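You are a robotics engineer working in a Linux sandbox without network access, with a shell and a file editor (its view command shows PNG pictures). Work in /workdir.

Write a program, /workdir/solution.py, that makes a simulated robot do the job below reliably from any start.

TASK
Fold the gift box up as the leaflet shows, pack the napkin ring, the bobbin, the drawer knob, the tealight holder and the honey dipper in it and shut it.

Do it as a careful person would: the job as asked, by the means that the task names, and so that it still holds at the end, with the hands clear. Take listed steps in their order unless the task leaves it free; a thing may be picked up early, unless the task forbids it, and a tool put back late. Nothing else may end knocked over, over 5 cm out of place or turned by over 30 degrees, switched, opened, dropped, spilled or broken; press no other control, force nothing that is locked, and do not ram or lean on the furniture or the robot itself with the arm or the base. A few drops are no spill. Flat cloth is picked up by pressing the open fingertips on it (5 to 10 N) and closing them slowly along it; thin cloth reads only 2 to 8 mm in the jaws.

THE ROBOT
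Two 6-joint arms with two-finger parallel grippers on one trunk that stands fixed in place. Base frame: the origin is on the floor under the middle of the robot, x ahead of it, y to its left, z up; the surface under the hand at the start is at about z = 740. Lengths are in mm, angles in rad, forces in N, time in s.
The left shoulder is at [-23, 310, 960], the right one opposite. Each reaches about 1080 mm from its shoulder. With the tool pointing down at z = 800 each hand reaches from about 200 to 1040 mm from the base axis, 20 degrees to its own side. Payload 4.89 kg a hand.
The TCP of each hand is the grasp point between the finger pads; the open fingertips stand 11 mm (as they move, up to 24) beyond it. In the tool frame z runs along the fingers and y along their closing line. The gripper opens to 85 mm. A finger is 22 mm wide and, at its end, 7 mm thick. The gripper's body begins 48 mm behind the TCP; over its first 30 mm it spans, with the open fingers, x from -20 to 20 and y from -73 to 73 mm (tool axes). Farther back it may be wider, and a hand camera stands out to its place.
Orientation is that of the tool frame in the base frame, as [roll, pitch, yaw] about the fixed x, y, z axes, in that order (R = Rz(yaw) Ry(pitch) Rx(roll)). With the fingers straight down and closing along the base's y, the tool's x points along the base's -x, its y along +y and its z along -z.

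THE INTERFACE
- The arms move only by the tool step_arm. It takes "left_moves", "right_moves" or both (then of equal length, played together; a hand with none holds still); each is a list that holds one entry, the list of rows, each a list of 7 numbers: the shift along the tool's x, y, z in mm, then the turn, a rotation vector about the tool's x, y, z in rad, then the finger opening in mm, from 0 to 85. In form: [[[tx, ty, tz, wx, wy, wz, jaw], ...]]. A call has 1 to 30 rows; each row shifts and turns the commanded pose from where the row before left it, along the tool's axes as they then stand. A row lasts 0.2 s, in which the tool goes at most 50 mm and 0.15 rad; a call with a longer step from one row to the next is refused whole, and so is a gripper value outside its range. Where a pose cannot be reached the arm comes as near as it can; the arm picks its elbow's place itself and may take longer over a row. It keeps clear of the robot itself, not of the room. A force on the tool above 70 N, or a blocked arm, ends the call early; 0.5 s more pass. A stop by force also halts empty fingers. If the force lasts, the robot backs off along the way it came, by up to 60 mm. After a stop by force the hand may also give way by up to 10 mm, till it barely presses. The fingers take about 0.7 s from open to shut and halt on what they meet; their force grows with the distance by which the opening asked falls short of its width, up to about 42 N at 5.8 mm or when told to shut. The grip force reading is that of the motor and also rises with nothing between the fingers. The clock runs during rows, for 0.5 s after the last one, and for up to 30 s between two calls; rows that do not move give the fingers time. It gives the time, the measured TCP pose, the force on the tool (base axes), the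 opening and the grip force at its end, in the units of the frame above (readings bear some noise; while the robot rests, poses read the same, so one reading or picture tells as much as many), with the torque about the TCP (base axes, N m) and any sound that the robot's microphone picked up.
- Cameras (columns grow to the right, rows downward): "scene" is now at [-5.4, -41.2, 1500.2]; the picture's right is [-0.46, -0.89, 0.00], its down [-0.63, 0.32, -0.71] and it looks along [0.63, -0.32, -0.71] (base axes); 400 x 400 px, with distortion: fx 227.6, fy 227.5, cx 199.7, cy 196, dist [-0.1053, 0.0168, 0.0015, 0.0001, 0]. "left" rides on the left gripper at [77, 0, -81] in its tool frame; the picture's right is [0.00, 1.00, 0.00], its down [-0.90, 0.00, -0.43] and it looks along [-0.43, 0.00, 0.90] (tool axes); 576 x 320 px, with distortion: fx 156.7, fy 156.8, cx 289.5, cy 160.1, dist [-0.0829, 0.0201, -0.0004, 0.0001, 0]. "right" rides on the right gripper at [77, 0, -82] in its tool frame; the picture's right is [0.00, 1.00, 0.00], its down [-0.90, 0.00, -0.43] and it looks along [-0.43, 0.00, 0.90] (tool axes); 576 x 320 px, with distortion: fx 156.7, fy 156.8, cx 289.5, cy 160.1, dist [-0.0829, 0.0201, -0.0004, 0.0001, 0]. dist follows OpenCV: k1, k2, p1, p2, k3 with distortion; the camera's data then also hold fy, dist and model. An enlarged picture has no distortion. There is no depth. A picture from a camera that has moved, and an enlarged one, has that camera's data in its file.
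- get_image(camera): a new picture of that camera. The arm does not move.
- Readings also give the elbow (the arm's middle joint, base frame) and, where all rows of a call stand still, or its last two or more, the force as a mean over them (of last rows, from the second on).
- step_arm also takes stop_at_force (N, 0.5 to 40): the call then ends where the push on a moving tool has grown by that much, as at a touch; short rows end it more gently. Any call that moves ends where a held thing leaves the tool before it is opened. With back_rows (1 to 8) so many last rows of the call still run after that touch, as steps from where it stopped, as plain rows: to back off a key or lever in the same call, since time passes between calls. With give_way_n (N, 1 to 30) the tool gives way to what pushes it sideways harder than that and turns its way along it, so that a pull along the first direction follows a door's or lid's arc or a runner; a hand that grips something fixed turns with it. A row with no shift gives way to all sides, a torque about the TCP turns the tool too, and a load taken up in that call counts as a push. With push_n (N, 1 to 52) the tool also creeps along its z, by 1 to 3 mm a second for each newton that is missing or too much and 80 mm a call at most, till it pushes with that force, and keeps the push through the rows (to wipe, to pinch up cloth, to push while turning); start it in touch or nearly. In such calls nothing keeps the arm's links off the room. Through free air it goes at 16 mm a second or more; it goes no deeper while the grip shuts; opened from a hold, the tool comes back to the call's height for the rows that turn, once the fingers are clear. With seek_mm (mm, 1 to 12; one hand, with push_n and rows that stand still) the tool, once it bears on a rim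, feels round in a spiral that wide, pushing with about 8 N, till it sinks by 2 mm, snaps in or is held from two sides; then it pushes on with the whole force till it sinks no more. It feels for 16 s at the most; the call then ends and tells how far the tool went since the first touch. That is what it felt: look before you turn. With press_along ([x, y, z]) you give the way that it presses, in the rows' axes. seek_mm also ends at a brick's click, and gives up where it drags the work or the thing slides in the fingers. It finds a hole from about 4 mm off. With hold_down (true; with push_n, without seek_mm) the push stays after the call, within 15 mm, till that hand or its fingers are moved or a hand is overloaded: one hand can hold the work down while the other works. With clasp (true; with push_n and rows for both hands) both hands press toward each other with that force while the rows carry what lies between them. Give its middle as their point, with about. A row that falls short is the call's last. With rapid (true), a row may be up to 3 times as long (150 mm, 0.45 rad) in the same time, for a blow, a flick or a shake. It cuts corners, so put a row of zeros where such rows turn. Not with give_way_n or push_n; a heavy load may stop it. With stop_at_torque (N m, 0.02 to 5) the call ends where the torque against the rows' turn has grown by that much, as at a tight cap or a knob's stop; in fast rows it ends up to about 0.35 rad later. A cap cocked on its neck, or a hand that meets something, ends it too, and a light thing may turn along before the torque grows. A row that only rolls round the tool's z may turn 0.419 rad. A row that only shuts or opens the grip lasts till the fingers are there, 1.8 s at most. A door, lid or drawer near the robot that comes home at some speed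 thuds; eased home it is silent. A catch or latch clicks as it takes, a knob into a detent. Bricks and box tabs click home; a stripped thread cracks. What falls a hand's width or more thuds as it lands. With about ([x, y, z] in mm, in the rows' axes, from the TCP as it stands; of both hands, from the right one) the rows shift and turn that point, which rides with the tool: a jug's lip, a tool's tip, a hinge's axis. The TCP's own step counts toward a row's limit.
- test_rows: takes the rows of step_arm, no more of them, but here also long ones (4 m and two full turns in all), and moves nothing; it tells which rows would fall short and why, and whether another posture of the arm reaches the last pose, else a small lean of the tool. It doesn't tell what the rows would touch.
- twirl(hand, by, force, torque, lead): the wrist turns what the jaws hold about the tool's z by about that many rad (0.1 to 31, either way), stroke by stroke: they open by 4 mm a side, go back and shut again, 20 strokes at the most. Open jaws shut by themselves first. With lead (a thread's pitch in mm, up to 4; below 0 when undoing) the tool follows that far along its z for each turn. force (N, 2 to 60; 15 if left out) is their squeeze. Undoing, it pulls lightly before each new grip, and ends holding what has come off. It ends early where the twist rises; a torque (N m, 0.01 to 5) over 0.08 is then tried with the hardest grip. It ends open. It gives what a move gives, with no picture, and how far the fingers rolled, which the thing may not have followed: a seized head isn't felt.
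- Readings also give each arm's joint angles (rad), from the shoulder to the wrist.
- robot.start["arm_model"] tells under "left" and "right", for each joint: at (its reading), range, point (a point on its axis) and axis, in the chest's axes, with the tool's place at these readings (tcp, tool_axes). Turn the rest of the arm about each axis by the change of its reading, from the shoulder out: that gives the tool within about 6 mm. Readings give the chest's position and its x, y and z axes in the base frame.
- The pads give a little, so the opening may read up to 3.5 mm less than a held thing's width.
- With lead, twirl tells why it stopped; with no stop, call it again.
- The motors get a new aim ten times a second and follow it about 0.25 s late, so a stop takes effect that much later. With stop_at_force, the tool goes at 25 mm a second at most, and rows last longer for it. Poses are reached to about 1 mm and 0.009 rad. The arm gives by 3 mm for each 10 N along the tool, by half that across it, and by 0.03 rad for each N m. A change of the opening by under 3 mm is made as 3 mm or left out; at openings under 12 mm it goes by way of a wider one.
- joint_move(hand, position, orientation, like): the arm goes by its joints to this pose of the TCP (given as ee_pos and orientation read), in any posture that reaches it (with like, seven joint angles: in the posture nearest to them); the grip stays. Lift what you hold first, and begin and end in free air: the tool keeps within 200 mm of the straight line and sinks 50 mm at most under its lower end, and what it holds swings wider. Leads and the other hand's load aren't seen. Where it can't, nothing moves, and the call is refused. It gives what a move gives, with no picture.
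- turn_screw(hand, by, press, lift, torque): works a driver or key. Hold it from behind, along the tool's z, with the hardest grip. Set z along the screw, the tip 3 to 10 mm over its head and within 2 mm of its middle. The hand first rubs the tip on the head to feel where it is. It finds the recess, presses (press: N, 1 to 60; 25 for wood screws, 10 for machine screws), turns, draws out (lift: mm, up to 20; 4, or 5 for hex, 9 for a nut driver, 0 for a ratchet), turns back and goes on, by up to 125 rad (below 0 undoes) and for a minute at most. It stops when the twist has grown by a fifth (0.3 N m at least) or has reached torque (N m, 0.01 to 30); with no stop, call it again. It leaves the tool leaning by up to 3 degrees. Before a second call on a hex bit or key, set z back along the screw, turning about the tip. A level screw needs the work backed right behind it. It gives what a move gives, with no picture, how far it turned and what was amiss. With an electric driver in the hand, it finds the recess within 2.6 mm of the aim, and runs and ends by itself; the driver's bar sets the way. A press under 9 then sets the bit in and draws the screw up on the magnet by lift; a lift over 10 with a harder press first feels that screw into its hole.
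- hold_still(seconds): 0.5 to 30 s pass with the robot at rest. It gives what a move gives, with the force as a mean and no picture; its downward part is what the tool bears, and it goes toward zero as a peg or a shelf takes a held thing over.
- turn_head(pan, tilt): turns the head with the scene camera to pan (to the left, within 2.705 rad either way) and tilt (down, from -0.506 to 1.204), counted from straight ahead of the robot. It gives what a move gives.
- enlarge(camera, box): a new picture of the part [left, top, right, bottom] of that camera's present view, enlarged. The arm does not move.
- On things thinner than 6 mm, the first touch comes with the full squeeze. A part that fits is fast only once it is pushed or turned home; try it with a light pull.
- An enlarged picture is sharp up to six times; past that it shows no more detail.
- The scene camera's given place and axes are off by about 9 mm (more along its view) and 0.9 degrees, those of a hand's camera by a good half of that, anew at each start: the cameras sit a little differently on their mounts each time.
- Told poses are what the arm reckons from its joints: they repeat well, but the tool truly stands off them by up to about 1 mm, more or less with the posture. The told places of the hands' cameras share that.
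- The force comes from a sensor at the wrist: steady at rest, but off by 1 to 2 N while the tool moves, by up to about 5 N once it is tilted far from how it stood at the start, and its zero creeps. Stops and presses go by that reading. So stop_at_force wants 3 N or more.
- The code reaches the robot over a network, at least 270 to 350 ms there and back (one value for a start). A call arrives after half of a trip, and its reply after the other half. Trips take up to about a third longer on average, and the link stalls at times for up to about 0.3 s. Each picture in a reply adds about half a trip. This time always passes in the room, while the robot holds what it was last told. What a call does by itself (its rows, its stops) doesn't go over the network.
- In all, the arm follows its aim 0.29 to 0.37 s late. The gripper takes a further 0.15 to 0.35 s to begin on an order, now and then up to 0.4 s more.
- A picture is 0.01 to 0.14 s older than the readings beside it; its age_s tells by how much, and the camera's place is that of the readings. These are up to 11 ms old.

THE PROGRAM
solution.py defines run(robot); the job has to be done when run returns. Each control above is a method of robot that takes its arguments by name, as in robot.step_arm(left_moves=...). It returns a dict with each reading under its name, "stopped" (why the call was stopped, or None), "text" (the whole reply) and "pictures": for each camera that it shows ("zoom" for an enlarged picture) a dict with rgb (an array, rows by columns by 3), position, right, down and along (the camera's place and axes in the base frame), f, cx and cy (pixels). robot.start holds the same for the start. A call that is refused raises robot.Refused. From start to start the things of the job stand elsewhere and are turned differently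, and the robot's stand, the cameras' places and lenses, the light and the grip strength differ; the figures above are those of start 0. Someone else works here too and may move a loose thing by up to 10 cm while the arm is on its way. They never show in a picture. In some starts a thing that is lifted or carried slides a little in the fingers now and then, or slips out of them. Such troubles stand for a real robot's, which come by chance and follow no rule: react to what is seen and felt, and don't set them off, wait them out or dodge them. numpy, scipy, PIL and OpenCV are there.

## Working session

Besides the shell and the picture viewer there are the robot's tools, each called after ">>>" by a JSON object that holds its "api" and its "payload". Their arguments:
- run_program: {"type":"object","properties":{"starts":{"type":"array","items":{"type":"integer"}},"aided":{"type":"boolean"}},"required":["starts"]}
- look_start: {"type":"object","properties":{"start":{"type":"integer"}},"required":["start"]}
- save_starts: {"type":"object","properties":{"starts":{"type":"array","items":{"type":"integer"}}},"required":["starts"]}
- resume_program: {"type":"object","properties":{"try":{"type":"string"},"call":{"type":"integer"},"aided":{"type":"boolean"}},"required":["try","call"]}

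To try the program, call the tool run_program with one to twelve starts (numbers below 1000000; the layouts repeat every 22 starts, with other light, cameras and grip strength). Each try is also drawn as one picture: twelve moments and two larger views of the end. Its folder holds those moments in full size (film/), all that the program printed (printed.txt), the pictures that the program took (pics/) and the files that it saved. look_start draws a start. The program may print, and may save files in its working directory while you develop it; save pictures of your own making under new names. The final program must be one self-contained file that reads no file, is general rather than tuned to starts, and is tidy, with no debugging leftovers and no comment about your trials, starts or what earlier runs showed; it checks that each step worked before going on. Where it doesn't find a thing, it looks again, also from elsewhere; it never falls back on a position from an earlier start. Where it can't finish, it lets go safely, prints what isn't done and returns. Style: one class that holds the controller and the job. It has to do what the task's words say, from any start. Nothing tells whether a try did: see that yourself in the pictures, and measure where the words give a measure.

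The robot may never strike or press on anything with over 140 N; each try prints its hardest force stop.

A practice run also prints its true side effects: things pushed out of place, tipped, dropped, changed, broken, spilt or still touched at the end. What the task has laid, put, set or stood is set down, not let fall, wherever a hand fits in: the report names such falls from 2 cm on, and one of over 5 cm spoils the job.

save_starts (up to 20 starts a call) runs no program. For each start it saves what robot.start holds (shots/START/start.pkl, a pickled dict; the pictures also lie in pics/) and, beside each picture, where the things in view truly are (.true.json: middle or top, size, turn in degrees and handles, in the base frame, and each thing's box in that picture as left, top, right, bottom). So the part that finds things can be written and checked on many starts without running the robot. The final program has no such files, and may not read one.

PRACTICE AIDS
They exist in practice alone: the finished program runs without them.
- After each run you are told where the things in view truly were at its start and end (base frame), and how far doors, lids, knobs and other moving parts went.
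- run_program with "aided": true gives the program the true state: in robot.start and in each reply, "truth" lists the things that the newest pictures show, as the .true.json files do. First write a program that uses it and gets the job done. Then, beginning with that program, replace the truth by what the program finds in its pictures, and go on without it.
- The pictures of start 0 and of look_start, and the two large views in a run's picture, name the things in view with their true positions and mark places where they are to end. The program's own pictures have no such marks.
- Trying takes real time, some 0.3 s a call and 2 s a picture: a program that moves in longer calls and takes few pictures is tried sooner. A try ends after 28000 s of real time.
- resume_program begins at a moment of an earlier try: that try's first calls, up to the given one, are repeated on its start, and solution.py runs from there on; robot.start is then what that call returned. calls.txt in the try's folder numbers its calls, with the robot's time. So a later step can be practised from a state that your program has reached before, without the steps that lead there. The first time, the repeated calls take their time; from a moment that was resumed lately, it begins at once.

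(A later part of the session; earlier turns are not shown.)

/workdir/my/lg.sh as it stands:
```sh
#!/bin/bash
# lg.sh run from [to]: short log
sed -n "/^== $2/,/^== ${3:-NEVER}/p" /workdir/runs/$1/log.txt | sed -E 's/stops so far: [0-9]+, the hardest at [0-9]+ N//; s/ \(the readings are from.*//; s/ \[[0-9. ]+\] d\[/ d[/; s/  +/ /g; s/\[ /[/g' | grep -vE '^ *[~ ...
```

```bash
cd /workdir/src; cat a_see.py; cat ../my/sum.sh; cat ../my/vv.py
```

```text
AROUND = unit([p for p in itertools.product((-1, 0, 1), repeat=3) if any(p)])


def camera_pose(view, mount):
    return view["place"] + view["axes"] @ mount[:3], view["axes"] @ Rotation.from_rotvec(mount[3:]).as_matrix()


def project(view, mount, points):
    """Columns and rows at which points show in a picture."""
    place, axes = camera_pose(view, mount)
    local = (points - place) @ axes
    return view["f"] * local[..., :2] / np.maximum(local[..., 2:], 5) + view["centre"]


def sample(image, pixels, border=0):
    pixels = np.clip(pixels, -1e4, 1e4).astype(np.float32)
    return cv2.remap(image, pixels[..., 0], pixels[..., 1], cv2.INTER_LINEAR, borderValue=border)


def shadow(view, mount, solids, scale=1):
    """The part of a picture that convex solids, given by their corners, cover."""
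    place, axes = camera_pose(view, mount)
    mask = np.zeros(np.multiply(view["rgb"].shape[:2], scale), np.uint8)
    for corners in solids:
        corners = corners[(corners - place) @ axes[:, 2] > 12]
        if len(corners) > 2:
            pixels = (project(view, mount, corners) + 0.5) * scale - 0.5
            cv2.fillConvexPoly(mask, cv2.convexHull(np.round(8 * pixels).astype(np.int32)), 1, shift=3)
    return mask


def warmth(rgb):
    """How far toward the brown of card and wood each pixel's colour lies; the table and the floor are at or below 0."""
    return (rgb[..., 0] - rgb[..., 2]) / (rgb.sum(-1) + 30)


def panel_solids(frames):
    return [np.vstack([outline_of(name, frames, z) for z in (0, CARD)]) for name in PANELS]


@functools.cache
def rim_points():
    """Points along the edges of both faces of each panel: its index, the point, and a point just further on."""
    rows = []
    for index, (*_, outline) in enumerate(PANELS.values()):
        for (a, b), z in itertools.product(zip(np.array(outline), np.roll(outline, 1, 0)), (0, CARD)):
            count = int(np.linalg.norm(b - a) / 4)
            for k in (np.arange(count) + 0.5) / max(count, 1):
                rows.append([index, *(a + k * (b - a)), z, *(a + k * (b - a) + unit(b - a)), z])
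    rows = np.array(rows)
    return rows[:, 0].astype(int), rows[:, 1:4], rows[:, 4:]


def placed(frames, panels, points):
    rotations, shifts = (np.array([frames[name][k] for name in PANELS])[panels] for k in (0, 1))
    return np.einsum("nij,nj->ni", rotations, points) + shifts


def match_outline(view, mount, frames, reach):
    """Pairs points on the box's outline with the card's edge, sought up to reach pixels off.

    Returns their indices among the rim points, outward normals and edge pixels, and how many points were sought.
    """
    panels, points, further = rim_points()
    pixels = project(view, mount, placed(frames, panels, points))
    along = project(view, mount, placed(frames, panels, further)) - pixels
    normals = unit(along[:, ::-1] * [1, -1] + 1e-9)
    cover = shadow(view, mount, panel_solids(frames), 3)

    def covered(offsets):
        return sample(cover, 3 * (pixels[:, None] + normals[:, None] * np.reshape(offsets, (-1, 1))) + 1, 1) > 0
    normals[covered([1.5])[:, 0]] *= -1
    keep = ~covered([0.6, 1.5, 3, 5]).any(1) & covered([-0.8, -1.5]).all(1) & (np.linalg.norm(along, axis=1) > 0.15)
    keep &= sample(view["clear"], pixels[:, None] + normals[:, None] * np.c_[[-3, 0, 3]]).all(1)
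    index, pixels, normals = np.flatnonzero(keep), pixels[keep], normals[keep]
    if not len(index):
        return index, normals, pixels, 0
    steps = np.arange(-reach - 2, reach + 2.1, 0.5)
    lines = pixels[:, None] + normals[:, None] * steps[:, None]
    colours, clear = sample(view["rgb"], lines), sample(view["clear"], lines)
    brown, warm = colours[..., 0] - colours[..., 2], warmth(colours)
    fall = brown[:, 2:-6] - brown[:, 6:-2]
    valid = (warm[:, :-8] - warm[:, 8:] > 0.07) & (warm[:, :-8] > 0.08) & (warm[:, 8:] < 0.09) & (clear[:, :-8] & clear[:, 8:] > 0)
    steps = steps[4:-4]
    peak = np.where(valid, fall * (1.3 - np.abs(steps) / reach), 0).argmax(1)
    near = np.abs(np.arange(len(steps)) - peak[:, None]) <= 4
    weights = np.maximum(fall - 0.5 * (fall * near).max(1, keepdims=True), 0) * near
    found = valid.any(1) & (weights.sum(1) > 0)
    offsets = (weights[found] @ steps) / weights[found].sum(1)
    return index[found], normals[found], pixels[found] + normals[found] * offsets[:, None], len(index)


CELL = 4.0
GRID = np.stack(np.meshgrid(np.arange(0, 1500, CELL), np.arange(-1100, 1100, CELL), indexing="ij"), -1)


def cell_of(points):
    """Column and row of level places on maps of the table."""
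    return (np.asarray(points)[..., 1::-1] - GRID[0, 0, ::-1]) / CELL


def overhead(view, mount, height):
    """A picture laid onto the level plane at that height: its colours, and where the robot is not in the way."""
    points = np.dstack([GRID, np.full(GRID.shape[:2], height)])
    pixels = project(view, mount, points)
    colours = sample(view["rgb"], pixels)
    steep = np.linalg.norm(GRID - view["place"][:2], axis=-1) < 2.2 * (view["place"][2] - height)
    return colours, (sample(view["clear"], pixels) > 0) & (colours.sum(-1) > 110) & steep


def footprint(folds, origin, axes, eye=None):
    """The cells of the table that the box covers, from above or as seen from eye."""
    mask = np.zeros(GRID.shape[:2], np.uint8)
    for corners in panel_solids(panel_frames(folds)):
        corners = corners @ axes.T + origin
        if eye is not None:
            corners = eye + (corners - eye) * (eye[2] - origin[2]) / np.maximum(eye[2] - corners[:, 2:], 50)
        cv2.fillConvexPoly(mask, cv2.convexHull(np.round(cell_of(corners)).astype(np.int32)), 1)
    return mask


def disc(radius):
    return cv2.getStructuringElement(cv2.MORPH_ELLIPSE, (2 * int(radius / CELL) + 1,) * 2)


def distance_from(mask):
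    return CELL * cv2.distanceTransform((mask == 0).astype(np.uint8), cv2.DIST_L2, 5)


def search_box(views, mounts, folds, origin, headings):
    """Where the box, thought to be near origin, fits the pictures best: the share that agrees, origin and heading."""
    votes = []
    for view in views:
        colours, seen = overhead(view, mounts[view["camera"]], origin[2])
        votes.append(np.pad(np.clip((warmth(colours) - 0.07) * 25, -1, 1) * seen, 120))
    column, row = np.round(cell_of(origin)).astype(int)
    best = (-np.inf,)
    for heading in headings:
        scores, total = 0, 0
        for view, vote in zip(views, votes):
            shape = np.pad(footprint(folds, origin, turn(UP, heading), view["place"]), 120)[row:row + 241, column:column + 241]
            stencil = np.where(shape, 1.0, -1.0 * (distance_from(shape) < 40)).astype(np.float32)
            scores, total = scores + cv2.matchTemplate(vote, stencil, cv2.TM_CCORR), total + np.abs(stencil).sum()
        best = max(best, (scores.max() / total, heading, *np.unravel_index(scores.argmax(), scores.shape)))
    return best[0], np.r_[GRID[best[2:]], origin[2]], best[1]


def bare_table(maps, near):
    """For each map how much each cell looks like the table's top, from 0 to 1, its colour taken around near."""
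    looks = []
    for colours, seen in maps:
        weight = cv2.GaussianBlur(seen.astype(np.float32), (0, 0), 1.2)
        tint = cv2.GaussianBlur(warmth(colours) * seen, (0, 0), 1.2) / np.maximum(weight, 0.01)
        around = tint[near & seen & (tint < 0.06)]
        if len(around) > 300:
            looks.append(np.where(weight > 0.9, np.clip(1 - (tint - np.percentile(around, 30)) / 0.04, 0, 1), np.nan))
    return np.array(looks)


def strongest_edge(looks, skip, headings):
    """The straight line along which the table most clearly begins: its inward normal and offset."""
    slopes = np.stack(np.gradient(looks, axis=(1, 2)), -1)
    slopes = np.nansum(slopes, 0) / np.maximum(np.isfinite(slopes).sum(0), 1)
    strong = (np.linalg.norm(slopes, axis=-1) > 0.06) & ~skip
    best = (0,)
    for heading in headings:
        normal = np.array([cos(heading), sin(heading)])
        votes = np.bincount(np.round(GRID[strong] @ normal / 2 + 1000).astype(int), slopes[strong] @ normal)
        votes = np.convolve(votes, [1, 2, 3, 4, 3, 2, 1], "same")
        best = max(best, (votes.max(), heading, 2.0 * (votes.argmax() - 1000)))
    return np.array([cos(best[1]), sin(best[1]), 0]), best[2]


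def smoothed(values, weights, sigma):
    weights = weights.astype(np.float32)
    return cv2.GaussianBlur(values * weights, (0, 0), sigma) / np.maximum(cv2.GaussianBlur(weights, (0, 0), sigma), 1e-4)


def outlined(view, floor):
    """The pixels within sharp outlines on the box's floor, where the walls' shade makes colour a poor guide."""
    slope = np.hypot(*np.gradient(cv2.GaussianBlur(np.log(view["rgb"] + 15), (0, 0), 1), axis=(0, 1))).max(-1)
    edges = cv2.morphologyEx((slope > 0.04) * floor, cv2.MORPH_CLOSE, np.ones((3, 3)))
    filled = cv2.drawContours(0 * edges, cv2.findContours(edges, cv2.RETR_EXTERNAL, cv2.CHAIN_APPROX_NONE)[0], -1, 1, -1)
    return cv2.erode(filled, np.ones((5, 5))) > 0


def wood_in(view, mount, frames):
    """The pixels of a picture that show wood rather than the table or the card, and those where wood could show."""
    tint, light, solids = warmth(view["rgb"]), view["rgb"].sum(-1), panel_solids(frames)
    card, raised = shadow(view, mount, solids), [solid for solid in solids if np.ptp(solid[:, 2]) > 15]
    clear = (view["clear"] > 0) & (cv2.dilate(shadow(view, mount, raised), np.ones((7, 7))) == 0)
    inner = (cv2.erode(card, np.ones((7, 7))) > 0) & clear & (light > 110)
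    bare = cv2.dilate(card, np.ones((7, 7))) == 0
    wood = tint > np.percentile(tint[(view["clear"] > 0) & (light > 110)], 10) + 0.09
    if raised:
        floor = shadow(view, mount, [solids[0].mean(0) + 0.91 * (solids[0] - solids[0].mean(0))]) * clear
        wood = wood & bare | outlined(view, floor)
    elif inner.sum() > 200:
        plain = inner & (np.abs(tint - np.median(tint[inner])) < 0.025)
        for _ in range(2):
            usual = smoothed(light, plain, 14)
            plain &= light < 1.12 * usual
        wood &= bare | (tint > np.median(tint[inner]) + 0.04) | (light > 1.17 * usual) | (light < 0.45 * usual)
    return wood.astype(np.uint8), clear.astype(np.uint8)


def wooden_things(views, mounts, frames, height, area, known):
    """What shows as wood at that height in an area of the table, apart from known capsules: place, size and colour of each."""
    corner, size = GRID[area].min(0) - 40, np.ptp(GRID[area], axis=0) + 80
    grid = corner + np.stack(np.meshgrid(np.arange(0, size[0], 1.5), np.arange(0, size[1], 1.5), indexing="ij"), -1)
    points = np.dstack([grid, np.full(grid.shape[:2], height)])
    votes, seen, colours = 0, 0, 0
    for view in views:
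        mount = mounts[view["camera"]]
        pixels, sight = project(view, mount, points), points - view["place"]
        wood, clear = wood_in(view, mount, frames)
        weight = sample(clear, pixels) * unit(sight)[..., 2] ** 2 / np.linalg.norm(sight, axis=-1)
        wood = cv2.morphologyEx(wood, cv2.MORPH_CLOSE, np.ones((3, 3)))
        votes, seen = votes + weight * sample(wood.astype(np.float32), pixels), seen + weight
        colours = colours + weight[..., None] * sample(view["rgb"], pixels)
    mask, allowed = (votes > 0.6 * seen).astype(np.uint8), sample(area.astype(np.uint8), cell_of(grid))
    for ends, radius in known:
        cv2.line(mask, *np.round((ends[:, :2] - corner) / 1.5).astype(int)[:, ::-1].tolist(), 0, int(2 * (radius + 5) / 1.5))
    cut = cv2.dilate((seen == 0).astype(np.uint8), np.ones((5, 5)))
    mask = cv2.morphologyEx(mask, cv2.MORPH_OPEN, cv2.getStructuringElement(cv2.MORPH_ELLIPSE, (3, 3)))
    patches = []
    for contour in cv2.findContours(mask, cv2.RETR_EXTERNAL, cv2.CHAIN_APPROX_NONE)[0]:
        rows, columns = contour[:, 0, 1], contour[:, 0, 0]
        centre, sides, angle = cv2.minAreaRect(grid[rows, columns].astype(np.float32))
        if 24 < max(sides) < 150 and 12 < min(sides) < 75 and allowed[rows, columns].mean() > 0.8 and cut[rows, columns].mean() < 0.1:
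            inside = cv2.drawContours(np.zeros_like(mask), [contour], -1, 1, -1) > 0
            patches.append({"centre": np.r_[centre, height], "length": max(sides) + 1.5, "width": min(sides) + 1.5,
                            "heading": angle + 90 * (sides[1] > sides[0]), "colour": np.median(colours[inside] / seen[inside, None], 0)})
    return patches


def unlikeness(name, patch):
    """How much a patch differs from a thing in size and colour; under 1 is a good likeness."""
    length, width, light, tint = THINGS[name]
    return np.linalg.norm([(patch["length"] - length - 7) / 16, (patch["width"] - width - 2) / 12,
                           np.log(patch["colour"].sum() / light) / 0.5, (warmth(patch["colour"]) - tint) / 0.12])


def capsule_of(name, centre, heading):
    """The ends and radius of a capsule around a thing, in the frame of its centre."""
    length, width = THINGS[name][:2]
    return centre + np.outer([-0.5, 0.5], (length - width) * level(heading)), width / 2
#!/bin/bash
# sum.sh runprefix: digest of each try
for d in /workdir/runs/$1*; do echo "## $(basename $d)"; grep -E '^== |PRINT|WRONG|NOT YET|Traceback|Error|passed its|heard|^final|^stopped|FAILED|left the tool' $d/log.txt | sed -E 's/stops so far: [0-9]+, the hardest at [0-9]+ N//; s/ \(the readings are from.*//; s/; the commanded.*//; s/  +/ /g; s/^== ([a-z ]+) #([0-9]+) t=.*/=\1#\2/' | python3 -c "
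import sys
last=None
for l in sys.stdin:
    l=l.rstrip()
    if l.startswith('='): last=l; continue
    if 'click, click' in l or 'fit [' in l and 'FAILED' in l and '$F'=='' : continue
    print((last or '   ')+' '+l[:${W:-170}]); last=None
"; done
import sys,pickle,numpy as np,cv2
G={}
exec(''.join(open('/workdir/src/'+f).read() for f in ('a_head.py','a_see.py','b_motion.py','c_eyes.py')),G)
globals().update(G)
def load(run,n):
    d=pickle.load(open('/workdir/runs/%s/v%03d.pkl'%(run,n),'rb')); v=d['view']
    v['rgb']=v['rgb'].astype('f4'); h,w=v['rgb'].shape[:2]; v['clear']=np.unpackbits(v['clear'])[:h*w].reshape(h,w)
    return d,v
def job(d,true=False):
    s=GiftBoxJob.__new__(GiftBoxJob)
    for k in ('origin','axes','folds','mounts','things'): setattr(s,k,d[k].copy())
    s.S=lambda *a:None
    if true:
        s.folds.update(d['true'])
        if true>1: s.origin=np.r_[d['tp'][0][:2],s.origin[2]]; s.axes=turn(UP,d['tp'][1])
    return s
def draw(v,s,lines=True,reach=6,mask=True):
    im=v['rgb'].copy()
    if mask: im[v['clear']==0]*=0.6
    im=np.ascontiguousarray(im.clip(0,255).astype('u1')[...,::-1]); m=s.mounts[v['camera']]; F=s.frames()
    if lines:
        k,n,e,c=match_outline(v,m,F,reach); pn,pt,_=rim_points(); px=project(v,m,placed(F,pn[k],pt[k]))
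        for name in PANELS: cv2.polylines(im,[np.round(project(v,m,outline_of(name,F))).clip(-3000,3000).astype('i4')],True,(255,160,0),1)
        for a,b in zip(px,e): cv2.circle(im,tuple(np.round(b).astype(int)),1,(0,255,0) if np.linalg.norm(a-b)<1.5 else (0,0,255),-1)
    return im
def mont(ims,cols=2,out='/workdir/my/a.png',scale=1):
    h=max(i.shape[0] for i in ims); w=max(i.shape[1] for i in ims)
    ims=[cv2.copyMakeBorder(i,0,h-i.shape[0],0,w-i.shape[1],0) for i in ims]; ims+=[ims[0]*0]*(-len(ims)%cols)
    im=np.vstack([np.hstack(ims[i:i+cols]) for i in range(0,len(ims),cols)])
    cv2.imwrite(out,cv2.resize(im,None,fx=scale,fy=scale,interpolation=cv2.INTER_AREA))
if __name__=='__main__':
    ims=[]; mode=sys.argv[1]; run=None
    for a in sys.argv[2:]:
        if '_' in a: run=a; continue
        d,v=load(run,int(a)); im=draw(v,job(d,mode.count('t')),'r' not in mode); cv2.putText(im,'%s %s'%(a,v['camera']),(4,14),0,.5,(0,255,255)); ims.append(im)
    mont(ims,2 if len(ims)<5 else 3,scale=1 if len(ims)<5 else .8)
```

```bash
cd /workdir; X='^ fit|^ !' W=190 my/lg.sh 074_start1 "front wall" | head -70; ls runs | tail -20
```

```text
== front wall #174 t=435 cpu=16
moves [('drag', array([-12.3, -12.3, 0. ]))] #174 434.8 L [38.3 4.1 217.4] F [1 1 0] j85 d[-2.2 -2.8] -0.1 
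moves [] #183 449.7 d[-1.6 -2. ] -0.1 
plan left 0 spot [-40. 50.] az 200 tilt 35 room 17 cpu 0.6
held #187 464.2 L [-2. -220.6 100.6] F [1 1 0] j0 hold30 d[-0.9 -1.9] -0.1 
floor -1.3 #191 469.5 L [-0.9 -221.1 25.2] F [0 1 2] j0 hold40 d[-0.6 -2.1] -0.1 
push #193 472.6 L [0.2 -212. 26.3] F [3 -19 1] j0 hold39 d[0.2 0.2] -0.1 
t45 #194 474.8 L [0.4 -196.6 61. ] F [1 -11 8] j0 hold41 d[0.2 0.6] -0.2 WT=17 IW=33
rest #195 476.7 L [-0.6 -217.9 26.6] F [1 1 1] j0 hold41 d[0.4 0.8] -0.3 WT=4 IW=13
up #196 483.4 L [-0.3 -109.2 94. ] F [0 0 3] j0 hold40 d[0.8 0.5] -0.4 FW=88 WT=8 IW=18 LFE=89 RFE=89
over #197 487.2 L [0.3 -74.1 81. ] F [1 -6 10] j0 hold40 d[0.8 0.3] -0.4 LS=74 FW=101 WT=46 IW=27 LFE=143 RFE=147
back #198 488.5 L [0.3 -74.7 81. ] F [1 3 10] j0 hold40 d[0.9 0.3] -0.4 RFE=143
stopped #199 490.7 L [0.4 -75.3 80.8] F [-1 -1 5] j0 hold41 d[0.9 0.4] -0.4 
back #200 492.2 L [0.9 -76.2 80.5] F [-2 6 13] j0 hold41 d[0.8 0.3] -0.4 FW=99 WT=49
stopped #201 494.4 L [1.3 -76.5 80.1] F [-2 0 5] j0 hold41 d[0.8 0.2] -0.4 LFE=145 RFE=145
back #202 495.9 L [1.4 -79.6 80.8] F [0 6 12] j0 hold41 d[0.8 0.3] -0.4 LS=76 FW=96 WT=54 LFE=138 RFE=138
stopped #203 498.0 L [1.8 -79.6 79.5] F [-2 0 5] j0 hold42 d[0.8 0.3] -0.4 LS=81 WT=60 IW=23
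back #204 499.8 L [1.3 -75.4 79.7] F [2 -5 9] j0 hold42 d[0.8 0.3] -0.4 LFE=136 RFE=136
stopped #205 502.0 L [1.3 -75.6 79.7] F [-1 0 5] j0 hold41 d[1. 0.5] -0.4 
down #205 502.0 L [1.3 -75.6 79.7] F [-1 0 5] j0 hold41 d[1. 0.5] -0.4 
off #207 510.0 L [-0. -163.2 138.7] F [1 1 0] j0 hold41 d[1.5 -0. ] -0.5 FW=57 WT=33 IW=14 LFE=82 RFE=84
on #208 516.9 L [0.4 -94.9 76.1] F [0 1 6] j58 hold41 d[1.6 -0.1] -0.4 FW=86 WT=37 IW=16 LFE=89 RFE=89
rolled #209 520.7 L [0.2 -84.5 47. ] F [1 7 8] j45 hold40 d[1.6 -0.2] -0.4 LS=87 WT=30 IW=100
nipped #211 525.9 L [0.5 -87.7 40.1] F [1 14 0] j41 hold42 d[2. -1.6] -0.7 WT=26 IW=115 tab [32.3 18.6]
rock -4 #212 528.3 L [-0.1 -91.4 38.6] F [0 15 -5] j39 hold41 d[1.5 -4.4] -1.2 tab [33.1 19.8]
rock -19 #213 530.6 L [0.3 -94.6 41.8] F [0 0 -4] j31 hold44 d[1.8 -3.9] -0.9 tilt2 BW=2 LS=89 FW=90 WT=34 IW=130 tab [17.4 7.9]
rock -4 #214 532.4 L [1. -99.8 48.1] F [2 -8 1] j12 hold41 d[2.1 -3.9] -1.2 BW=0 WT=50 IW=125 tab [10.1 5.1]
rock -19 #215 534.1 L [1.1 -97.8 47.3] F [2 -10 1] j17 hold41 d[2.2 -3.5] -0.9 WT=59 IW=120 tab [6.4 4. ]
rock -4 #216 535.9 L [1. -99.9 49.4] F [1 -8 4] j10 hold40 d[2.2 -3.2] -0.9 tab [6.3 4. ]
rock -19 #217 537.6 L [1.2 -96.9 48. ] F [2 -11 3] j16 hold41 d[2. -3.] -0.9 tab [6.3 3.9]
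rock -4 #218 539.4 L [1. -99.4 50.1] F [1 -6 6] j10 hold41 d[2. -2.9] -0.8 tab [6.3 4. ]
rock -19 #219 541.2 L [0.7 -96.8 48.6] F [2 -8 5] j16 hold41 d[2.1 -2.7] -0.7 tab [6.3 3.9]
NOT YET #223 555.1 L [45.3 -0.9 216.7] F [0 1 0] j85 d[-2.7 -3. ] -0.1 FW=57 WT=26 IW=72
== front wall #223 t=555 cpu=17
plan left 2 spot [-40. 50.] az 200 tilt 35 room 17 cpu 0.3
held #227 568.5 L [0.1 -128.5 116.4] F [0 2 0] j85 hold29 d[-2. -2.7] -0.3 
PRINT Trying again: the box is not where it was.
== front wall #235 t=582 cpu=18
plan left 0 spot [-40. 50.] az 200 tilt 35 room 17 cpu 0.3
held #239 595.6 L [-0.3 -127.9 117.5] F [0 2 0] j85 hold31 d[-2.8 -3.1] -0.2 
on #240 600.1 L [-0.6 -94.7 75.2] F [0 1 1] j56 hold40 d[-1.3 -1.3] 0.2 FW=90
rolled #241 603.9 L [-0.3 -88.2 48.6] F [-1 -4 5] j31 hold40 d[-1.2 -1.5] 0.2 WT=45 IW=104 tab [30.1 12.2]
nipped #243 610.0 L [-0.1 -95.2 48.7] F [0 -7 8] j16 hold40 d[-1.2 -1.4] 0.2 WT=53 IW=123 tab [8.7 4.6]
rock -4 #244 612.4 L [-0.2 -98.2 49.2] F [1 -4 4] j10 hold40 d[-1.1 -1.3] 0.2 WT=58 tab [6.4 4.1]
rock -19 #245 614.8 L [-0.3 -95.5 48.6] F [1 -5 4] j16 hold40 d[-1.1 -1.3] 0.2 WT=60 IW=120 tab [6.2 3.9]
rock -4 #246 617.1 L [-0.3 -98.2 50.2] F [1 -4 5] j10 hold40 d[-1.1 -1.3] 0.2 tab [6.3 4. ]
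rock -19 #247 619.5 L [-0.3 -95.2 49.1] F [2 -6 4] j16 hold40 d[-1. -1.2] 0.3 tab [6.3 3.9]
rock -4 #248 621.9 L [-0.3 -98.3 50.4] F [1 -4 5] j10 hold41 d[-0.9 -1.3] 0.3 tab [6.3 4. ]
rock -19 #249 623.6 L [-0.3 -95.3 49.7] F [1 -5 5] j16 hold41 d[-0.6 -1.6] 0.1 tab [6.3 3.9]
rock -4 #250 625.4 L [-0.3 -98.2 51.1] F [1 -4 5] j10 hold41 d[-0.6 -1.6] 0.1 tab [6.3 4. ]
rock -19 #251 627.1 L [-0.3 -95.1 49.8] F [1 -6 6] j16 hold41 d[-0.2 -1.4] -0.1 tab [6.3 3.9]
NOT YET #256 643.8 L [45.9 -1.3 217. ] F [0 1 0] j85 d[-2.8 -2.7] -0.2 FW=57 WT=26 IW=72
== front wall #256 t=644 cpu=19
plan left 1 spot [-40. 50.] az 200 tilt 35 room 19 cpu 0.3
held #260 658.5 L [-0.4 -127.7 117.4] F [0 3 0] j85 hold31 d[-2.4 -2.8] -0.1 
PRINT Trying again: the box is not where it was.
== front wall #268 t=674 cpu=20
plan left 2 spot [-40. 50.] az 200 tilt 35 room 17 cpu 0.2
held #272 686.8 L [-0.3 -128.5 117.9] F [0 2 0] j85 hold30 d[-3.2 -3. ] -0.2 
on #273 691.3 L [-0. -94.8 75.4] F [0 0 1] j56 hold40 d[-1.7 -1.6] 0.3 FW=90
rolled #274 695.1 L [-0.5 -87.9 47.2] F [1 -1 4] j32 hold41 d[-1.3 -1.6] 0.1 WT=45 IW=104 tab [29.9 12. ]
nipped #276 700.2 L [-0.3 -95.5 48.7] F [1 -5 7] j16 hold41 d[-1.4 -1.6] 0.0 WT=52 IW=124 tab [8.7 4.7]
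rock -4 #277 702.0 L [-0.1 -98.3 49.7] F [0 -3 4] j10 hold41 d[-1. -1.5] 0.0 WT=58 IW=122 tab [6.4 4.1]
rock -19 #278 703.8 L [-0.5 -95.8 48.8] F [3 -5 5] j16 hold42 d[-1. -1.4] 0.1 WT=60 IW=120 tab [6.3 3.9]
rock -4 #279 705.5 L [-0.5 -98.5 50.1] F [0 -3 5] j10 hold41 d[-0.9 -1.5] 0.2 tab [6.4 4. ]
rock -19 #280 707.3 L [-0.3 -95.6 49. ] F [3 -6 4] j16 hold42 d[-0.9 -1.5] 0.2 tab [6.3 3.9]
rock -4 #281 709.0 L [-0.4 -98.6 50.2] F [0 -3 5] j10 hold41 d[-0.7 -1.7] 0.0 tab [6.3 4. ]
rock -19 #282 710.8 L [-0.3 -95.5 48.9] F [2 -5 5] j16 hold42 d[-0.7 -1.7] 0.0 tab [6.3 3.9]
rock -4 #283 712.5 L [-0.3 -98.4 50.2] F [0 -2 5] j10 hold41 d[-0.7 -1.7] 0.0 tab [6.3 4. ]
rock -19 #284 714.3 L [-0.3 -95.6 48.8] F [2 -5 4] j16 hold41 d[-0.7 -1.7] 0.0 tab [6.3 3.9]
072_start3
072_start5
073_start11
073_start12
073_start13
073_start14
073_start17
073_start18
073_start20
073_start21
073_start3
073_start6
073_start7
073_start8
074_start1
074_start10
074_start12
074_start2
074_start4
074_start8
```

```bash
cd /workdir; X='^ fit|^ !' W=190 my/lg.sh 074_start10 "left back ear" | head -50; echo; X='^ fit|^ !' W=190 my/lg.sh 074_start2 "front wall" "right lid wing"
```

```text
== left back ear #138 t=363 cpu=16
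plan left 3 spot [40. -70.] az 220 tilt 35 room 20 cpu 0.5
held #141 374.7 L [-63.7 28.4 98.3] F [-1 0 1] j0 hold25 d[-1.8 -0.5] -0.0 
top #145 386.1 L [-70.6 66.4 40.5] F [0 0 0] j0 hold34 d[-1.7 -0.4] 0.0 LBE=157
off #146 391.1 L [-127. 71.2 97.3] F [0 0 0] j0 hold34 d[-1.6 -0.3] -0.1 LBE=85 LS=92
== front wall #149 t=399 cpu=17
plan left 0 spot [0. 50.] az 120 tilt 45 room 19 cpu 0.7
held #153 414.3 L [-0.2 -220.5 100.3] F [-1 0 0] j0 hold27 d[-2.3 -0.8] -0.0 
floor -0.8 #157 419.9 L [0.8 -220.6 25.7] F [0 1 1] j0 hold41 d[-1.5 -0.9] -0.1 
push #159 423.1 L [-0.1 -209.6 26.9] F [1 -19 0] j0 hold41 d[-1. 3.] -0.1 
t45 #160 425.4 L [-0.1 -195.5 61.6] F [0 -14 8] j0 hold40 d[-0.8 3.4] -0.2 WT=19 IW=28
rest #161 427.4 L [-0.4 -214.7 26. ] F [0 -1 0] j0 hold41 d[-0.8 3.3] -0.2 WT=5 IW=10
up #162 434.2 L [0.6 -107.4 93.8] F [-1 -2 2] j0 hold41 d[-0.6 3.1] -0.4 LS=86 FW=88 LFE=89 WT=9 IW=14 RFE=89
over #163 438.1 L [0.2 -71.7 81.3] F [0 -8 10] j0 hold40 d[-0.6 3.1] -0.4 LS=74 FW=101 LFE=143 WT=49 IW=22 RFE=147
back #164 439.6 L [0.3 -72.3 81.1] F [-1 1 11] j0 hold40 d[-0.6 3.1] -0.4 RFE=143
stopped #165 441.8 L [0.2 -72.7 81.3] F [-1 -3 3] j0 hold42 d[-0.6 3.2] -0.3 WT=51
back #166 443.5 L [0.3 -73.6 80.5] F [-3 5 13] j0 hold41 d[-0.6 3.1] -0.4 LS=75 FW=99 WT=54
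stopped #167 445.6 L [0.5 -74. 80.2] F [-2 0 4] j0 hold42 d[-0.4 2.9] -0.4 
back #168 447.3 L [0.5 -76.8 80. ] F [-3 5 12] j0 hold41 d[-0.4 2.9] -0.4 LS=78 FW=95 LFE=138 WT=60 RFE=138
stopped #169 449.5 L [0.3 -76.8 79.2] F [-2 0 4] j0 hold41 d[-0.4 2.9] -0.4 LS=81 WT=63 IW=19 RFE=139
back #170 451.3 L [1. -72.7 79.8] F [0 -5 7] j0 hold41 d[-0.4 2.9] -0.4 
stopped #171 453.5 L [1.1 -73.1 80.1] F [-1 -2 3] j0 hold41 d[-0.4 3. ] -0.4 LFE=136 RFE=135
down #171 453.5 L [1.1 -73.1 80.1] F [-1 -2 3] j0 hold41 d[-0.4 3. ] -0.4 
off #173 461.6 L [-0.2 -160.4 138.7] F [0 1 0] j0 hold41 d[-0.3 2.8] -0.3 RS=81 FW=57 WT=35 IW=11 RFE=83
on #174 469.3 L [0.4 -93.1 76.1] F [-1 0 6] j58 hold41 d[-0.4 2.9] -0.4 FW=85 LFE=89 WT=39 IW=14 RFE=89
rolled #175 473.2 L [0.1 -81.6 51.1] F [-5 9 16] j45 hold41 d[-0.4 2.9] -0.4 LS=86 WT=17 IW=108
nipped #177 479.2 L [0.6 -88. 37. ] F [1 2 -6] j33 hold44 d[0.2 1.5] -0.4 tilt1 LS=89 FW=90 IW=135 tab [24.1 12.1]
rock -4 #178 481.1 L [0.5 -95.4 42.1] F [2 -5 -4] j9 hold44 d[0.2 1.8] -0.3 tilt2 BW=2 WT=56 IW=123 tab [6.4 4.3]
rock -19 #179 483.6 L [0.5 -93.1 45.8] F [0 -11 -1] j17 hold44 d[0.4 2.6] -0.2 tilt3 WT=61 IW=119 tab [6.2 3.8]
rock -4 #180 486.1 L [0.5 -95. 42.6] F [1 -6 -3] j9 hold42 d[0.5 2.2] -0.2 tilt2 tab [6.3 4. ]
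rock -19 #181 488.7 L [0.6 -93.2 45.5] F [0 -10 0] j17 hold44 d[0.3 2.9] -0.2 tilt3 tab [6.2 3.8]
rock -4 #182 491.2 L [0.4 -94.8 42.2] F [2 -5 -2] j10 hold42 d[0.3 2.5] -0.3 tilt1 tab [6.3 4. ]
rock -19 #183 493.8 L [0.5 -92.9 45.1] F [0 -9 1] j17 hold43 d[0.4 2.8] -0.2 tilt2 tab [6.3 3.9]
rock -4 #184 496.3 L [0.5 -95.1 42.9] F [0 -4 -1] j10 hold41 d[0.3 2.5] -0.3 tilt1 WT=59 tab [6.3 4. ]
rock -19 #185 498.8 L [0.6 -92.9 45.2] F [-1 -9 1] j17 hold41 d[0.5 2.5] -0.4 tilt1 tab [6.3 3.9]
NOT YET #190 516.3 L [47.2 -1.5 216.2] F [0 0 -1] j85 d[-1.9 -1. ] -0.0 BW=0 RS=90 FW=57 WT=26 IW=73
== front wall #190 t=516 cpu=19
plan left 0 spot [0. 75.] az 120 tilt 45 room 18 cpu 0.4
held #195 535.6 L [0.3 -128.3 116. ] F [1 2 -1] j85 hold29 d[-1.8 -1. ] 0.0 
on #198 541.5 L [0.5 -94.9 74.1] F [1 0 0] j55 hold40 d[-1. 0.1] -0.0 FW=88
rolled #199 545.4 L [0.4 -87.4 45.5] F [0 -4 3] j30 hold40 d[-0.4 0.4] -0.0 FW=90 WT=46 IW=106 tab [27.3 10.4]
nipped #201 551.0 L [0.2 -94.8 47. ] F [-1 -6 7] j15 hold41 d[-0.6 0.7] 0.0 WT=57 IW=122 tab [6.3 4.2]
rock -4 #202 553.5 L [0.4 -96.8 47.4] F [-1 -1 4] j10 hold41 d[-0.3 0.6] -0.2 tab [6.3 4.1]
rock -19 #203 556.0 L [0.5 -94.3 47.4] F [-2 -6 5] j16 hold41 d[-0.4 0.7] -0.1 WT=60 IW=119 tab [6.3 3.9]
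rock -4 #204 558.5 L [0.2 -96.8 48. ] F [0 2 5] j10 hold41 d[-0.2 0.6] -0.2 tab [6.2 4. ]
rock -19 #205 561.0 L [0.4 -93.9 47.9] F [-2 -5 7] j16 hold41 d[-0.1 0.7] -0.3 tab [6.3 3.9]
rock -4 #206 563.5 L [0.4 -96.6 48.3] F [-1 3 6] j10 hold40 d[-0.1 0.7] -0.3 tab [6.3 4. ]
rock -19 #207 565.4 L [0.1 -94. 48.1] F [-2 -5 6] j16 hold41 d[-0.1 0.7] -0.3 tab [6.3 3.9]
rock -4 #208 567.3 L [0.2 -96.8 48.8] F [0 1 6] j10 hold40 d[-0.1 0.7] -0.3 WT=58 IW=121 tab [6.3 4.1]
rock -19 #209 569.1 L [0.4 -93.9 48.6] F [-2 -4 7] j16 hold41 d[-0.1 0.7] -0.3 WT=60 IW=119 tab [6.3 3.9]

== front wall #132 t=352 cpu=15
plan left 0 spot [0. 50.] az 120 tilt 45 room 19 cpu 1.1
held #136 367.4 L [-1.1 -219.5 100.8] F [0 0 0] j0 hold30 d[-1.1 -1.2] -0.0 
floor -2.2 #140 373.0 L [0. -220.2 24.3] F [-1 0 1] j0 hold40 d[-0.3 -0.5] -0.0 
push #142 376.1 L [0.4 -209.4 24.9] F [0 -20 1] j0 hold40 d[0.4 3. ] -0.0 
t45 #143 378.3 L [0.4 -195.3 59.8] F [0 -14 7] j0 hold41 d[0.8 3.4] -0.2 WT=17 IW=29
rest #144 380.3 L [0.1 -214.6 26.1] F [0 0 0] j0 hold41 d[0.7 3.3] -0.2 WT=3 IW=11
up #145 387.1 L [0.1 -107.2 93.5] F [1 -2 3] j0 hold41 d[0.9 3.5] -0.2 LS=84 LFE=89 FW=87 WT=8 IW=15 RFE=89
over #146 390.9 L [0.5 -71.4 81.1] F [-1 -7 10] j0 hold40 d[1. 3.7] -0.1 LS=81 LFE=116 FW=94 WT=55 IW=26 RFE=119
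back #147 392.3 L [0.2 -71.4 80. ] F [-1 2 10] j0 hold40 d[0.8 3.6] -0.2 
down #148 394.9 L [0.9 -73.5 61. ] F [0 11 16] j0 hold40 d[0.9 3.6] -0.1 LS=90 LFE=90 FW=90 WT=98 IW=58 RFE=90 tab [26.4 3.6]
off #150 403.2 L [0.3 -159. 140.2] F [1 1 0] j0 hold40 d[1.2 3. ] -0.4 RS=90 LFE=88 FW=52 WT=56 IW=33
on #151 410.2 L [0.8 -91. 74.7] F [1 0 1] j55 hold41 d[1.3 2.9] -0.3 LFE=90 FW=90
rolled #152 414.0 L [-0.1 -84.1 47.3] F [-1 -2 6] j30 hold40 d[1.4 3.3] -0.2 WT=97 IW=51 tab [32.7 7.1]
nipped #154 419.6 L [-0.1 -91.4 48.8] F [-2 -7 11] j15 hold40 d[1.3 3.2] -0.3 WT=70 IW=110 tab [6.2 2.9]
rock -4 #155 422.0 L [-0.1 -93.8 49.3] F [0 0 6] j10 hold40 d[1.4 3.2] -0.2 WT=60 IW=119 tab [6.3 3.9]
rock -19 #156 424.3 L [-0.1 -91. 48.2] F [0 -3 5] j16 hold40 d[1.5 3.4] -0.2 WT=80 IW=100 tab [6.3 1.7]
open #157 427.9 L [0.8 -93.8 45. ] F [1 0 0] j30 hold40 d[1.5 3.2] -0.3 WT=76 IW=103 tab [7.4 2.2]
pressed #158 433.1 L [0.5 -92.9 74.8] F [-2 8 29] j0 hold41 d[1.5 3.2] -0.3 WT=89 IW=90 tab [7.4 0.8]
off #159 434.9 L [0.4 -92.9 112.4] F [0 0 0] j0 hold42 d[1.8 3.2] -0.3 tab [7.5 0.7]
== right lid wing #163 t=444 cpu=18
```

```bash
cd /workdir; X='^ !' W=200 my/lg.sh 074_start12 "shut" | head -50; grep -E 'RBE|LBE|RW|LW' runs/074_start12/log.txt | grep -v '^   fit' | sed -E 's/ [LR] \[.*d\[[^]]*\]//' | cut -c1-120 | head -40
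```

```text
== shut #296 t=767 cpu=27
 fit [298] ok [(155, 171)] d[0.8 0.7] -0.4 | BW 33(20) LBE 89(83)
shut ('left', (90, -20), 7, 11.316573377680053) #298 768.6 L [52.1 -13.4 153. ] F [0 -1 0] j85 d[0.8 0.7] -0.4 
 fit [301, 302] FAILED [(94, 240), (205, 207)] d[0.8 0.9] -0.3 | BW 33(20) LBE 89(83)
PRINT Trying again: the box is not where it was.
 fit [306] ok [(401, 405)] d[-1.3 0.7] -0.1 lid -11(-3)+-2.1 | BW 33(20) LBE 89(83)
 fit [306] ok [(400, 405)] d[-1.3 0.7] -0.1 lid -11(-3)+-2.1 | BW 33(20) LBE 89(83)
== shut #306 t=788 cpu=28
 fit [308] ok [(228, 238)] d[-1.6 -0.8] -0.2 | BW 33(20) lid -11(-3) LBE 89(83)
shut ('left', (90, -20), 2, 8.0516597635843) #308 790.0 L [52.7 -1.2 152.6] F [0 0 0] j85 d[-1.6 -0.8] -0.2 lid=-3 flap=66
over #315 812.5 L [3.8 77.9 63.4] F [0 2 3] j80 R [0.1 -159.8 127.4] F [0 0 -1] j0 d[-2.8 -12.5] -0.5 BW=84 lid=78 LBE=172 RBE=172 RW=107 flap=68
tucked #316 815.6 L [3.8 78.9 63.5] F [1 6 5] j81 R [-3.9 -99.7 100.3] F [1 -4 0] j0 d[-5.4 -1.1] -2.3 BW=80 lid=84 flap=104
in #317 818.0 L [3.9 76.1 52.7] F [-2 8 12] j82 R [-6.1 -103.5 76.5] F [2 -3 0] j0 d[-5.6 -1.2] -2.4 lid=92
left #318 820.9 L [4.3 75.1 51.3] F [0 4 8] j81 R [-1.7 -74.6 131.9] F [0 0 0] j0 d[-5.3 -2.8] -2.5 RW=111 flap=82
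home #320 825.7 L [3.6 74.5 49.2] F [0 2 2] j80 R [-2.2 -76.2 82.6] F [-1 -1 12] j0 d[-5.2 -2.7] -2.5 lid=96
up #321 827.6 L [3.6 74.8 108.8] F [0 2 2] j80 R [-2.6 -74.8 135. ] F [0 0 -1] j0 d[-5.7 -9.5] -2.8 lid=92 RW=108 flap=81
 fit [324] ok [(262, 266)] d[-1.1 -2.8] -0.1 lid 88(92)+-1.7 | BW 88(79) LBE 89(172) LW 97(108) RBE 84(172) RW 98(108) flap 86(81)
 fit [324] ok [(255, 259)] d[-1.1 -3.1] -0.1 lid 87(92)+-1.7 | BW 88(79) LBE 89(172) LW 97(108) RBE 84(172) RW 98(108) flap 86(81)
PRINT The box is folded, packed and shut.
== end #326 t=841 cpu=28
final #327 840.6 d[-0.9 -3.3] -0.2 BW=79 lid=92 LBE=172 LW=108 RBE=172 RW=108 flap=81 LS=89 RS=89 FW=89 WT=89 IW=90 LFE=90 RFE=90
top      #83 170.8 1.0 RBE=-44 RS=152 RFE=-44
top      #94 210.5 hold43 1.3 LBE=-35 LS=150 LFE=-35
back     #96 225.1 hold45 1.3 LBE=-43 LS=95 LFE=-43
top      #130 329.1 -0.0 RBE=160 RS=86
off      #131 334.0 0.0 RBE=83 RS=89
top      #141 363.2 -0.1 LBE=160 LS=85
off      #142 369.1 -0.1 LBE=83 LS=89
t45      #186 491.5 0.3 RW=43
rest     #187 493.2 0.3 RW=18 tab [7.4 0.6]
top      #188 499.0 0.4 RW=172
back     #190 503.8 0.4 RW=97
top      #222 591.4 -0.2 LW=172
back     #224 596.9 -0.2 LW=96
over     #315 812.5 -0.5 BW=84 lid=78 LBE=172 RBE=172 RW=107 flap=68
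left     #318 820.9 -2.5 RW=111 flap=82
up       #321 827.6 -2.8 lid=92 RW=108 flap=81
final    #327 840.6 d[-0.9 -3.3] -0.2 BW=79 lid=92 LBE=172 LW=108 RBE=172 RW=108 flap=81 LS=89 RS=89 FW=89 WT=89 IW=90 L
```

```bash
cd /workdir; X='^ !' W=200 my/lg.sh 074_start2 "shut" | head -50; grep -E 'RBE|LBE|RW|LW' runs/074_start2/log.txt | grep -v '^   fit' | sed -E 's/ [LR] \[.*d\[[^]]*\]//' | cut -c1-120 | head -40; ls runs/074_start12 | grep -v '^[vs][0-9]'
```

```text
== shut #276 t=727 cpu=25
 fit [278] ok [(172, 178)] d[-0.7 -1.3] 0.2 | LBE 93(85)
shut ('left', (90, 0), 5, 17.180238504502288) #278 729.0 L [51.4 -14.1 153. ] F [0 1 0] j85 d[-0.7 -1.3] 0.2 
 fit [281, 282] ok [(230, 233), (202, 202)] d[-0.2 0.9] 0.1 | LBE 93(85)
over #287 753.3 L [-1.9 78.6 64. ] F [0 -1 3] j80 R [0.1 -158.9 127.3] F [-2 0 -1] j0 d[-0.4 -4.5] -0.2 lid=69 BW=90 LBE=90 RBE=90
tucked #288 756.6 L [-2. 79.7 63.5] F [0 3 1] j80 R [0.3 -98.9 101.2] F [-1 -4 1] j0 d[-0.6 4.8] 0.0 lid=76 BW=87 flap=107
in #289 759.0 L [-0.7 76.8 53. ] F [-1 5 10] j82 R [0.2 -102.5 77.7] F [-2 -3 0] j0 d[-0.3 3.3] -0.1 lid=82 flap=112
left #292 764.6 L [-0.8 75.8 51.2] F [0 -1 2] j80 R [0.2 -74.3 131.1] F [-1 -1 -1] j0 d[-0.3 0.2] -0.2 lid=86 flap=90
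home #293 768.0 L [-0.8 75.7 50.9] F [0 -1 1] j80 R [-0.1 -74.4 75.1] F [-2 0 0] j0 d[-0.5 0.2] -0.1 lid=94 flap=86
up #294 770.0 L [-0.6 75.8 110.9] F [0 0 0] j80 R [-0.1 -74.4 135. ] F [-2 -1 -1] j0 d[-0.3 -0.7] -0.2 
 fit [297] ok [(199, 199)] d[-0.4 -1. ] -0.1 lid 92(94)+-8.0 |
 fit [297] ok [(200, 200)] d[-0.4 -1. ] -0.1 lid 93(94)+-8.0 |
PRINT The box is folded, packed and shut.
== end #299 t=781 cpu=26
final #300 781.3 d[-0.9 -0.8] -0.4 lid=94 BW=88 LW=96 LBE=89 RW=97 flap=86 RBE=89 LS=90 RS=90 LFE=90 FW=89 WT=90 IW=90 RFE=90
top      #70 145.4 0.6 RBE=-45 RS=153 RFE=-45
top      #81 185.2 hold45 1.3 LBE=-37 LS=150 LFE=-37
back     #83 200.1 hold47 1.4 LBE=-44 LS=96 LFE=-44
top      #117 304.9 0.0 RBE=160 RS=85
off      #118 309.9 0.0 RBE=86 RS=88
top      #128 340.2 -0.1 LBE=158 LS=85
off      #129 345.2 -0.1 LBE=85 LS=91
t45      #173 468.2 0.3 RW=43
rest     #174 470.0 0.3 RW=18 tab [7.4 0.7]
top      #175 475.8 0.4 RW=172
back     #177 480.7 0.4 RW=97
top      #202 549.4 hold45 0.0 LW=172
back     #204 555.0 hold45 -0.0 LW=96
over     #287 753.3 -0.2 lid=69 BW=90 LBE=90 RBE=90
final    #300 781.3 d[-0.9 -0.8] -0.4 lid=94 BW=88 LW=96 LBE=89 RW=97 flap=86 RBE=89 LS=90 RS=90 LFE=90 FW=89 WT=90 IW=9
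calls.txt
film
film.png
log.txt
pics
printed.txt
solution.py
```

```bash
cd /workdir; X='^ !|^ fit' W=200 my/lg.sh 074_start12 "back wall" "honey" | head -30;X='^ !|^ fit' W=200 my/lg.sh 074_start2 "back wall" "honey" | head -30; grep -h -E 'BW[ =]' runs/074_start12/log.txt | sed -E 's/ [LR] \[.*d\[[^]]*\]//' | cut -c1-170 | head -30
```

```text
== back wall #227 t=605 cpu=23
plan left 0 spot [40. -45.] az 180 tilt 35 room 24 cpu 0.3
held #230 616.5 L [80.9 349.8 83.4] F [1 2 1] j30 hold20 d[-0.7 1.7] -0.1 
pinched #233 620.5 L [87.1 299.9 34.6] F [2 2 2] j3 hold24 d[-0.6 1.2] 0.1 
up #234 624.3 L [88.1 40.7 190.4] F [2 1 -6] j3 hold26 d[0.3 -58.3] -1.3 lid=11
off #236 632.9 L [81.4 221.5 228.5] F [0 -1 0] j30 hold26 d[1.3 -5.1] -0.1 
== honey dipper #239 t=640 cpu=24
== back wall #207 t=562 cpu=21
plan left 0 spot [40. -45.] az 180 tilt 35 room 24 cpu 0.3
held #210 574.4 L [80.6 350. 82.5] F [0 -2 2] j30 hold21 d[-0.4 -0.2] 0.0 
pinched #213 579.3 L [87.1 300.3 33.3] F [-2 -1 3] j3 hold24 d[-0.3 -0.1] 0.0 
up #214 583.2 L [87.3 40.3 191.5] F [2 4 0] j3 hold26 d[-3.1 -52.5] -4.4 lid=12
off #216 590.8 L [81. 223.7 228.7] F [0 0 0] j30 hold25 d[0.8 -6.9] -0.3 
== honey dipper #219 t=598 cpu=22
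   fit [239] ok [(270, 282)] [1.6 1.6 0.2] d[-0.8  0.9] -0.1 BW 33(34)+-0.6 | lid 0(11) LBE 89(84)
   fit [239] ok [(266, 277)] [1.6 1.6 0.2] d[-0.7  0.9] -0.1 BW 33(34)+-0.6 | lid 0(11) LBE 89(84)
refind honey dipper 1.9 [0.27310240676138975] #241 643.4 -0.1 BW=34
down     #282 735.8 -0.0 BW=20
   fit [285] ok [(155, 168)] [1.6 1.8 0.2] d[0.7 0.7] -0.4 | BW 33(20) LBE 89(83)
   fit [296] ok [(155, 171)] [1.6 1.8 0.2] d[0.8 0.8] -0.4 | BW 33(20) LBE 89(83)
   fit [298] ok [(155, 171)] [1.6 1.8 0.2] d[0.8 0.7] -0.4 | BW 33(20) LBE 89(83)
   fit [301, 302] FAILED [(94, 240), (205, 207)] [1.5 1.5 0.3] d[0.8 0.9] -0.3 | BW 33(20) LBE 89(83)
   fit [306] ok [(401, 405)] [1.5 1.5 0.2] d[-1.3  0.7] -0.1 lid -11(-3)+-2.1 | BW 33(20) LBE 89(83)
   fit [306] ok [(400, 405)] [1.5 1.5 0.2] d[-1.3  0.7] -0.1 lid -11(-3)+-2.1 | BW 33(20) LBE 89(83)
   fit [308] ok [(228, 238)] [1.5 1.5 0.2] d[-1.6 -0.8] -0.2 | BW 33(20) lid -11(-3) LBE 89(83)
over     #315 812.5 -0.5 BW=84 lid=78 LBE=172 RBE=172 RW=107 flap=68
tucked   #316 815.6 -2.3 BW=80 lid=84 flap=104
   fit [324] ok [(262, 266)] [1.7 1.7 0.2] d[-1.1 -2.8] -0.1 lid 88(92)+-1.7 | BW 88(79) LBE 89(172) LW 97(108) RBE 84(172) RW 98(108) flap 86(81)
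   fit [324] ok [(255, 259)] [1.7 1.7 0.2] d[-1.1 -3.1] -0.1 lid 87(92)+-1.7 | BW 88(79) LBE 89(172) LW 97(108) RBE 84(172) RW 98(108) flap 86(81)
final    #327 840.6 d[-0.9 -3.3] -0.2 BW=79 lid=92 LBE=172 LW=108 RBE=172 RW=108 flap=81 LS=89 RS=89 FW=89 WT=89 IW=90 LFE=90 RFE=90
```

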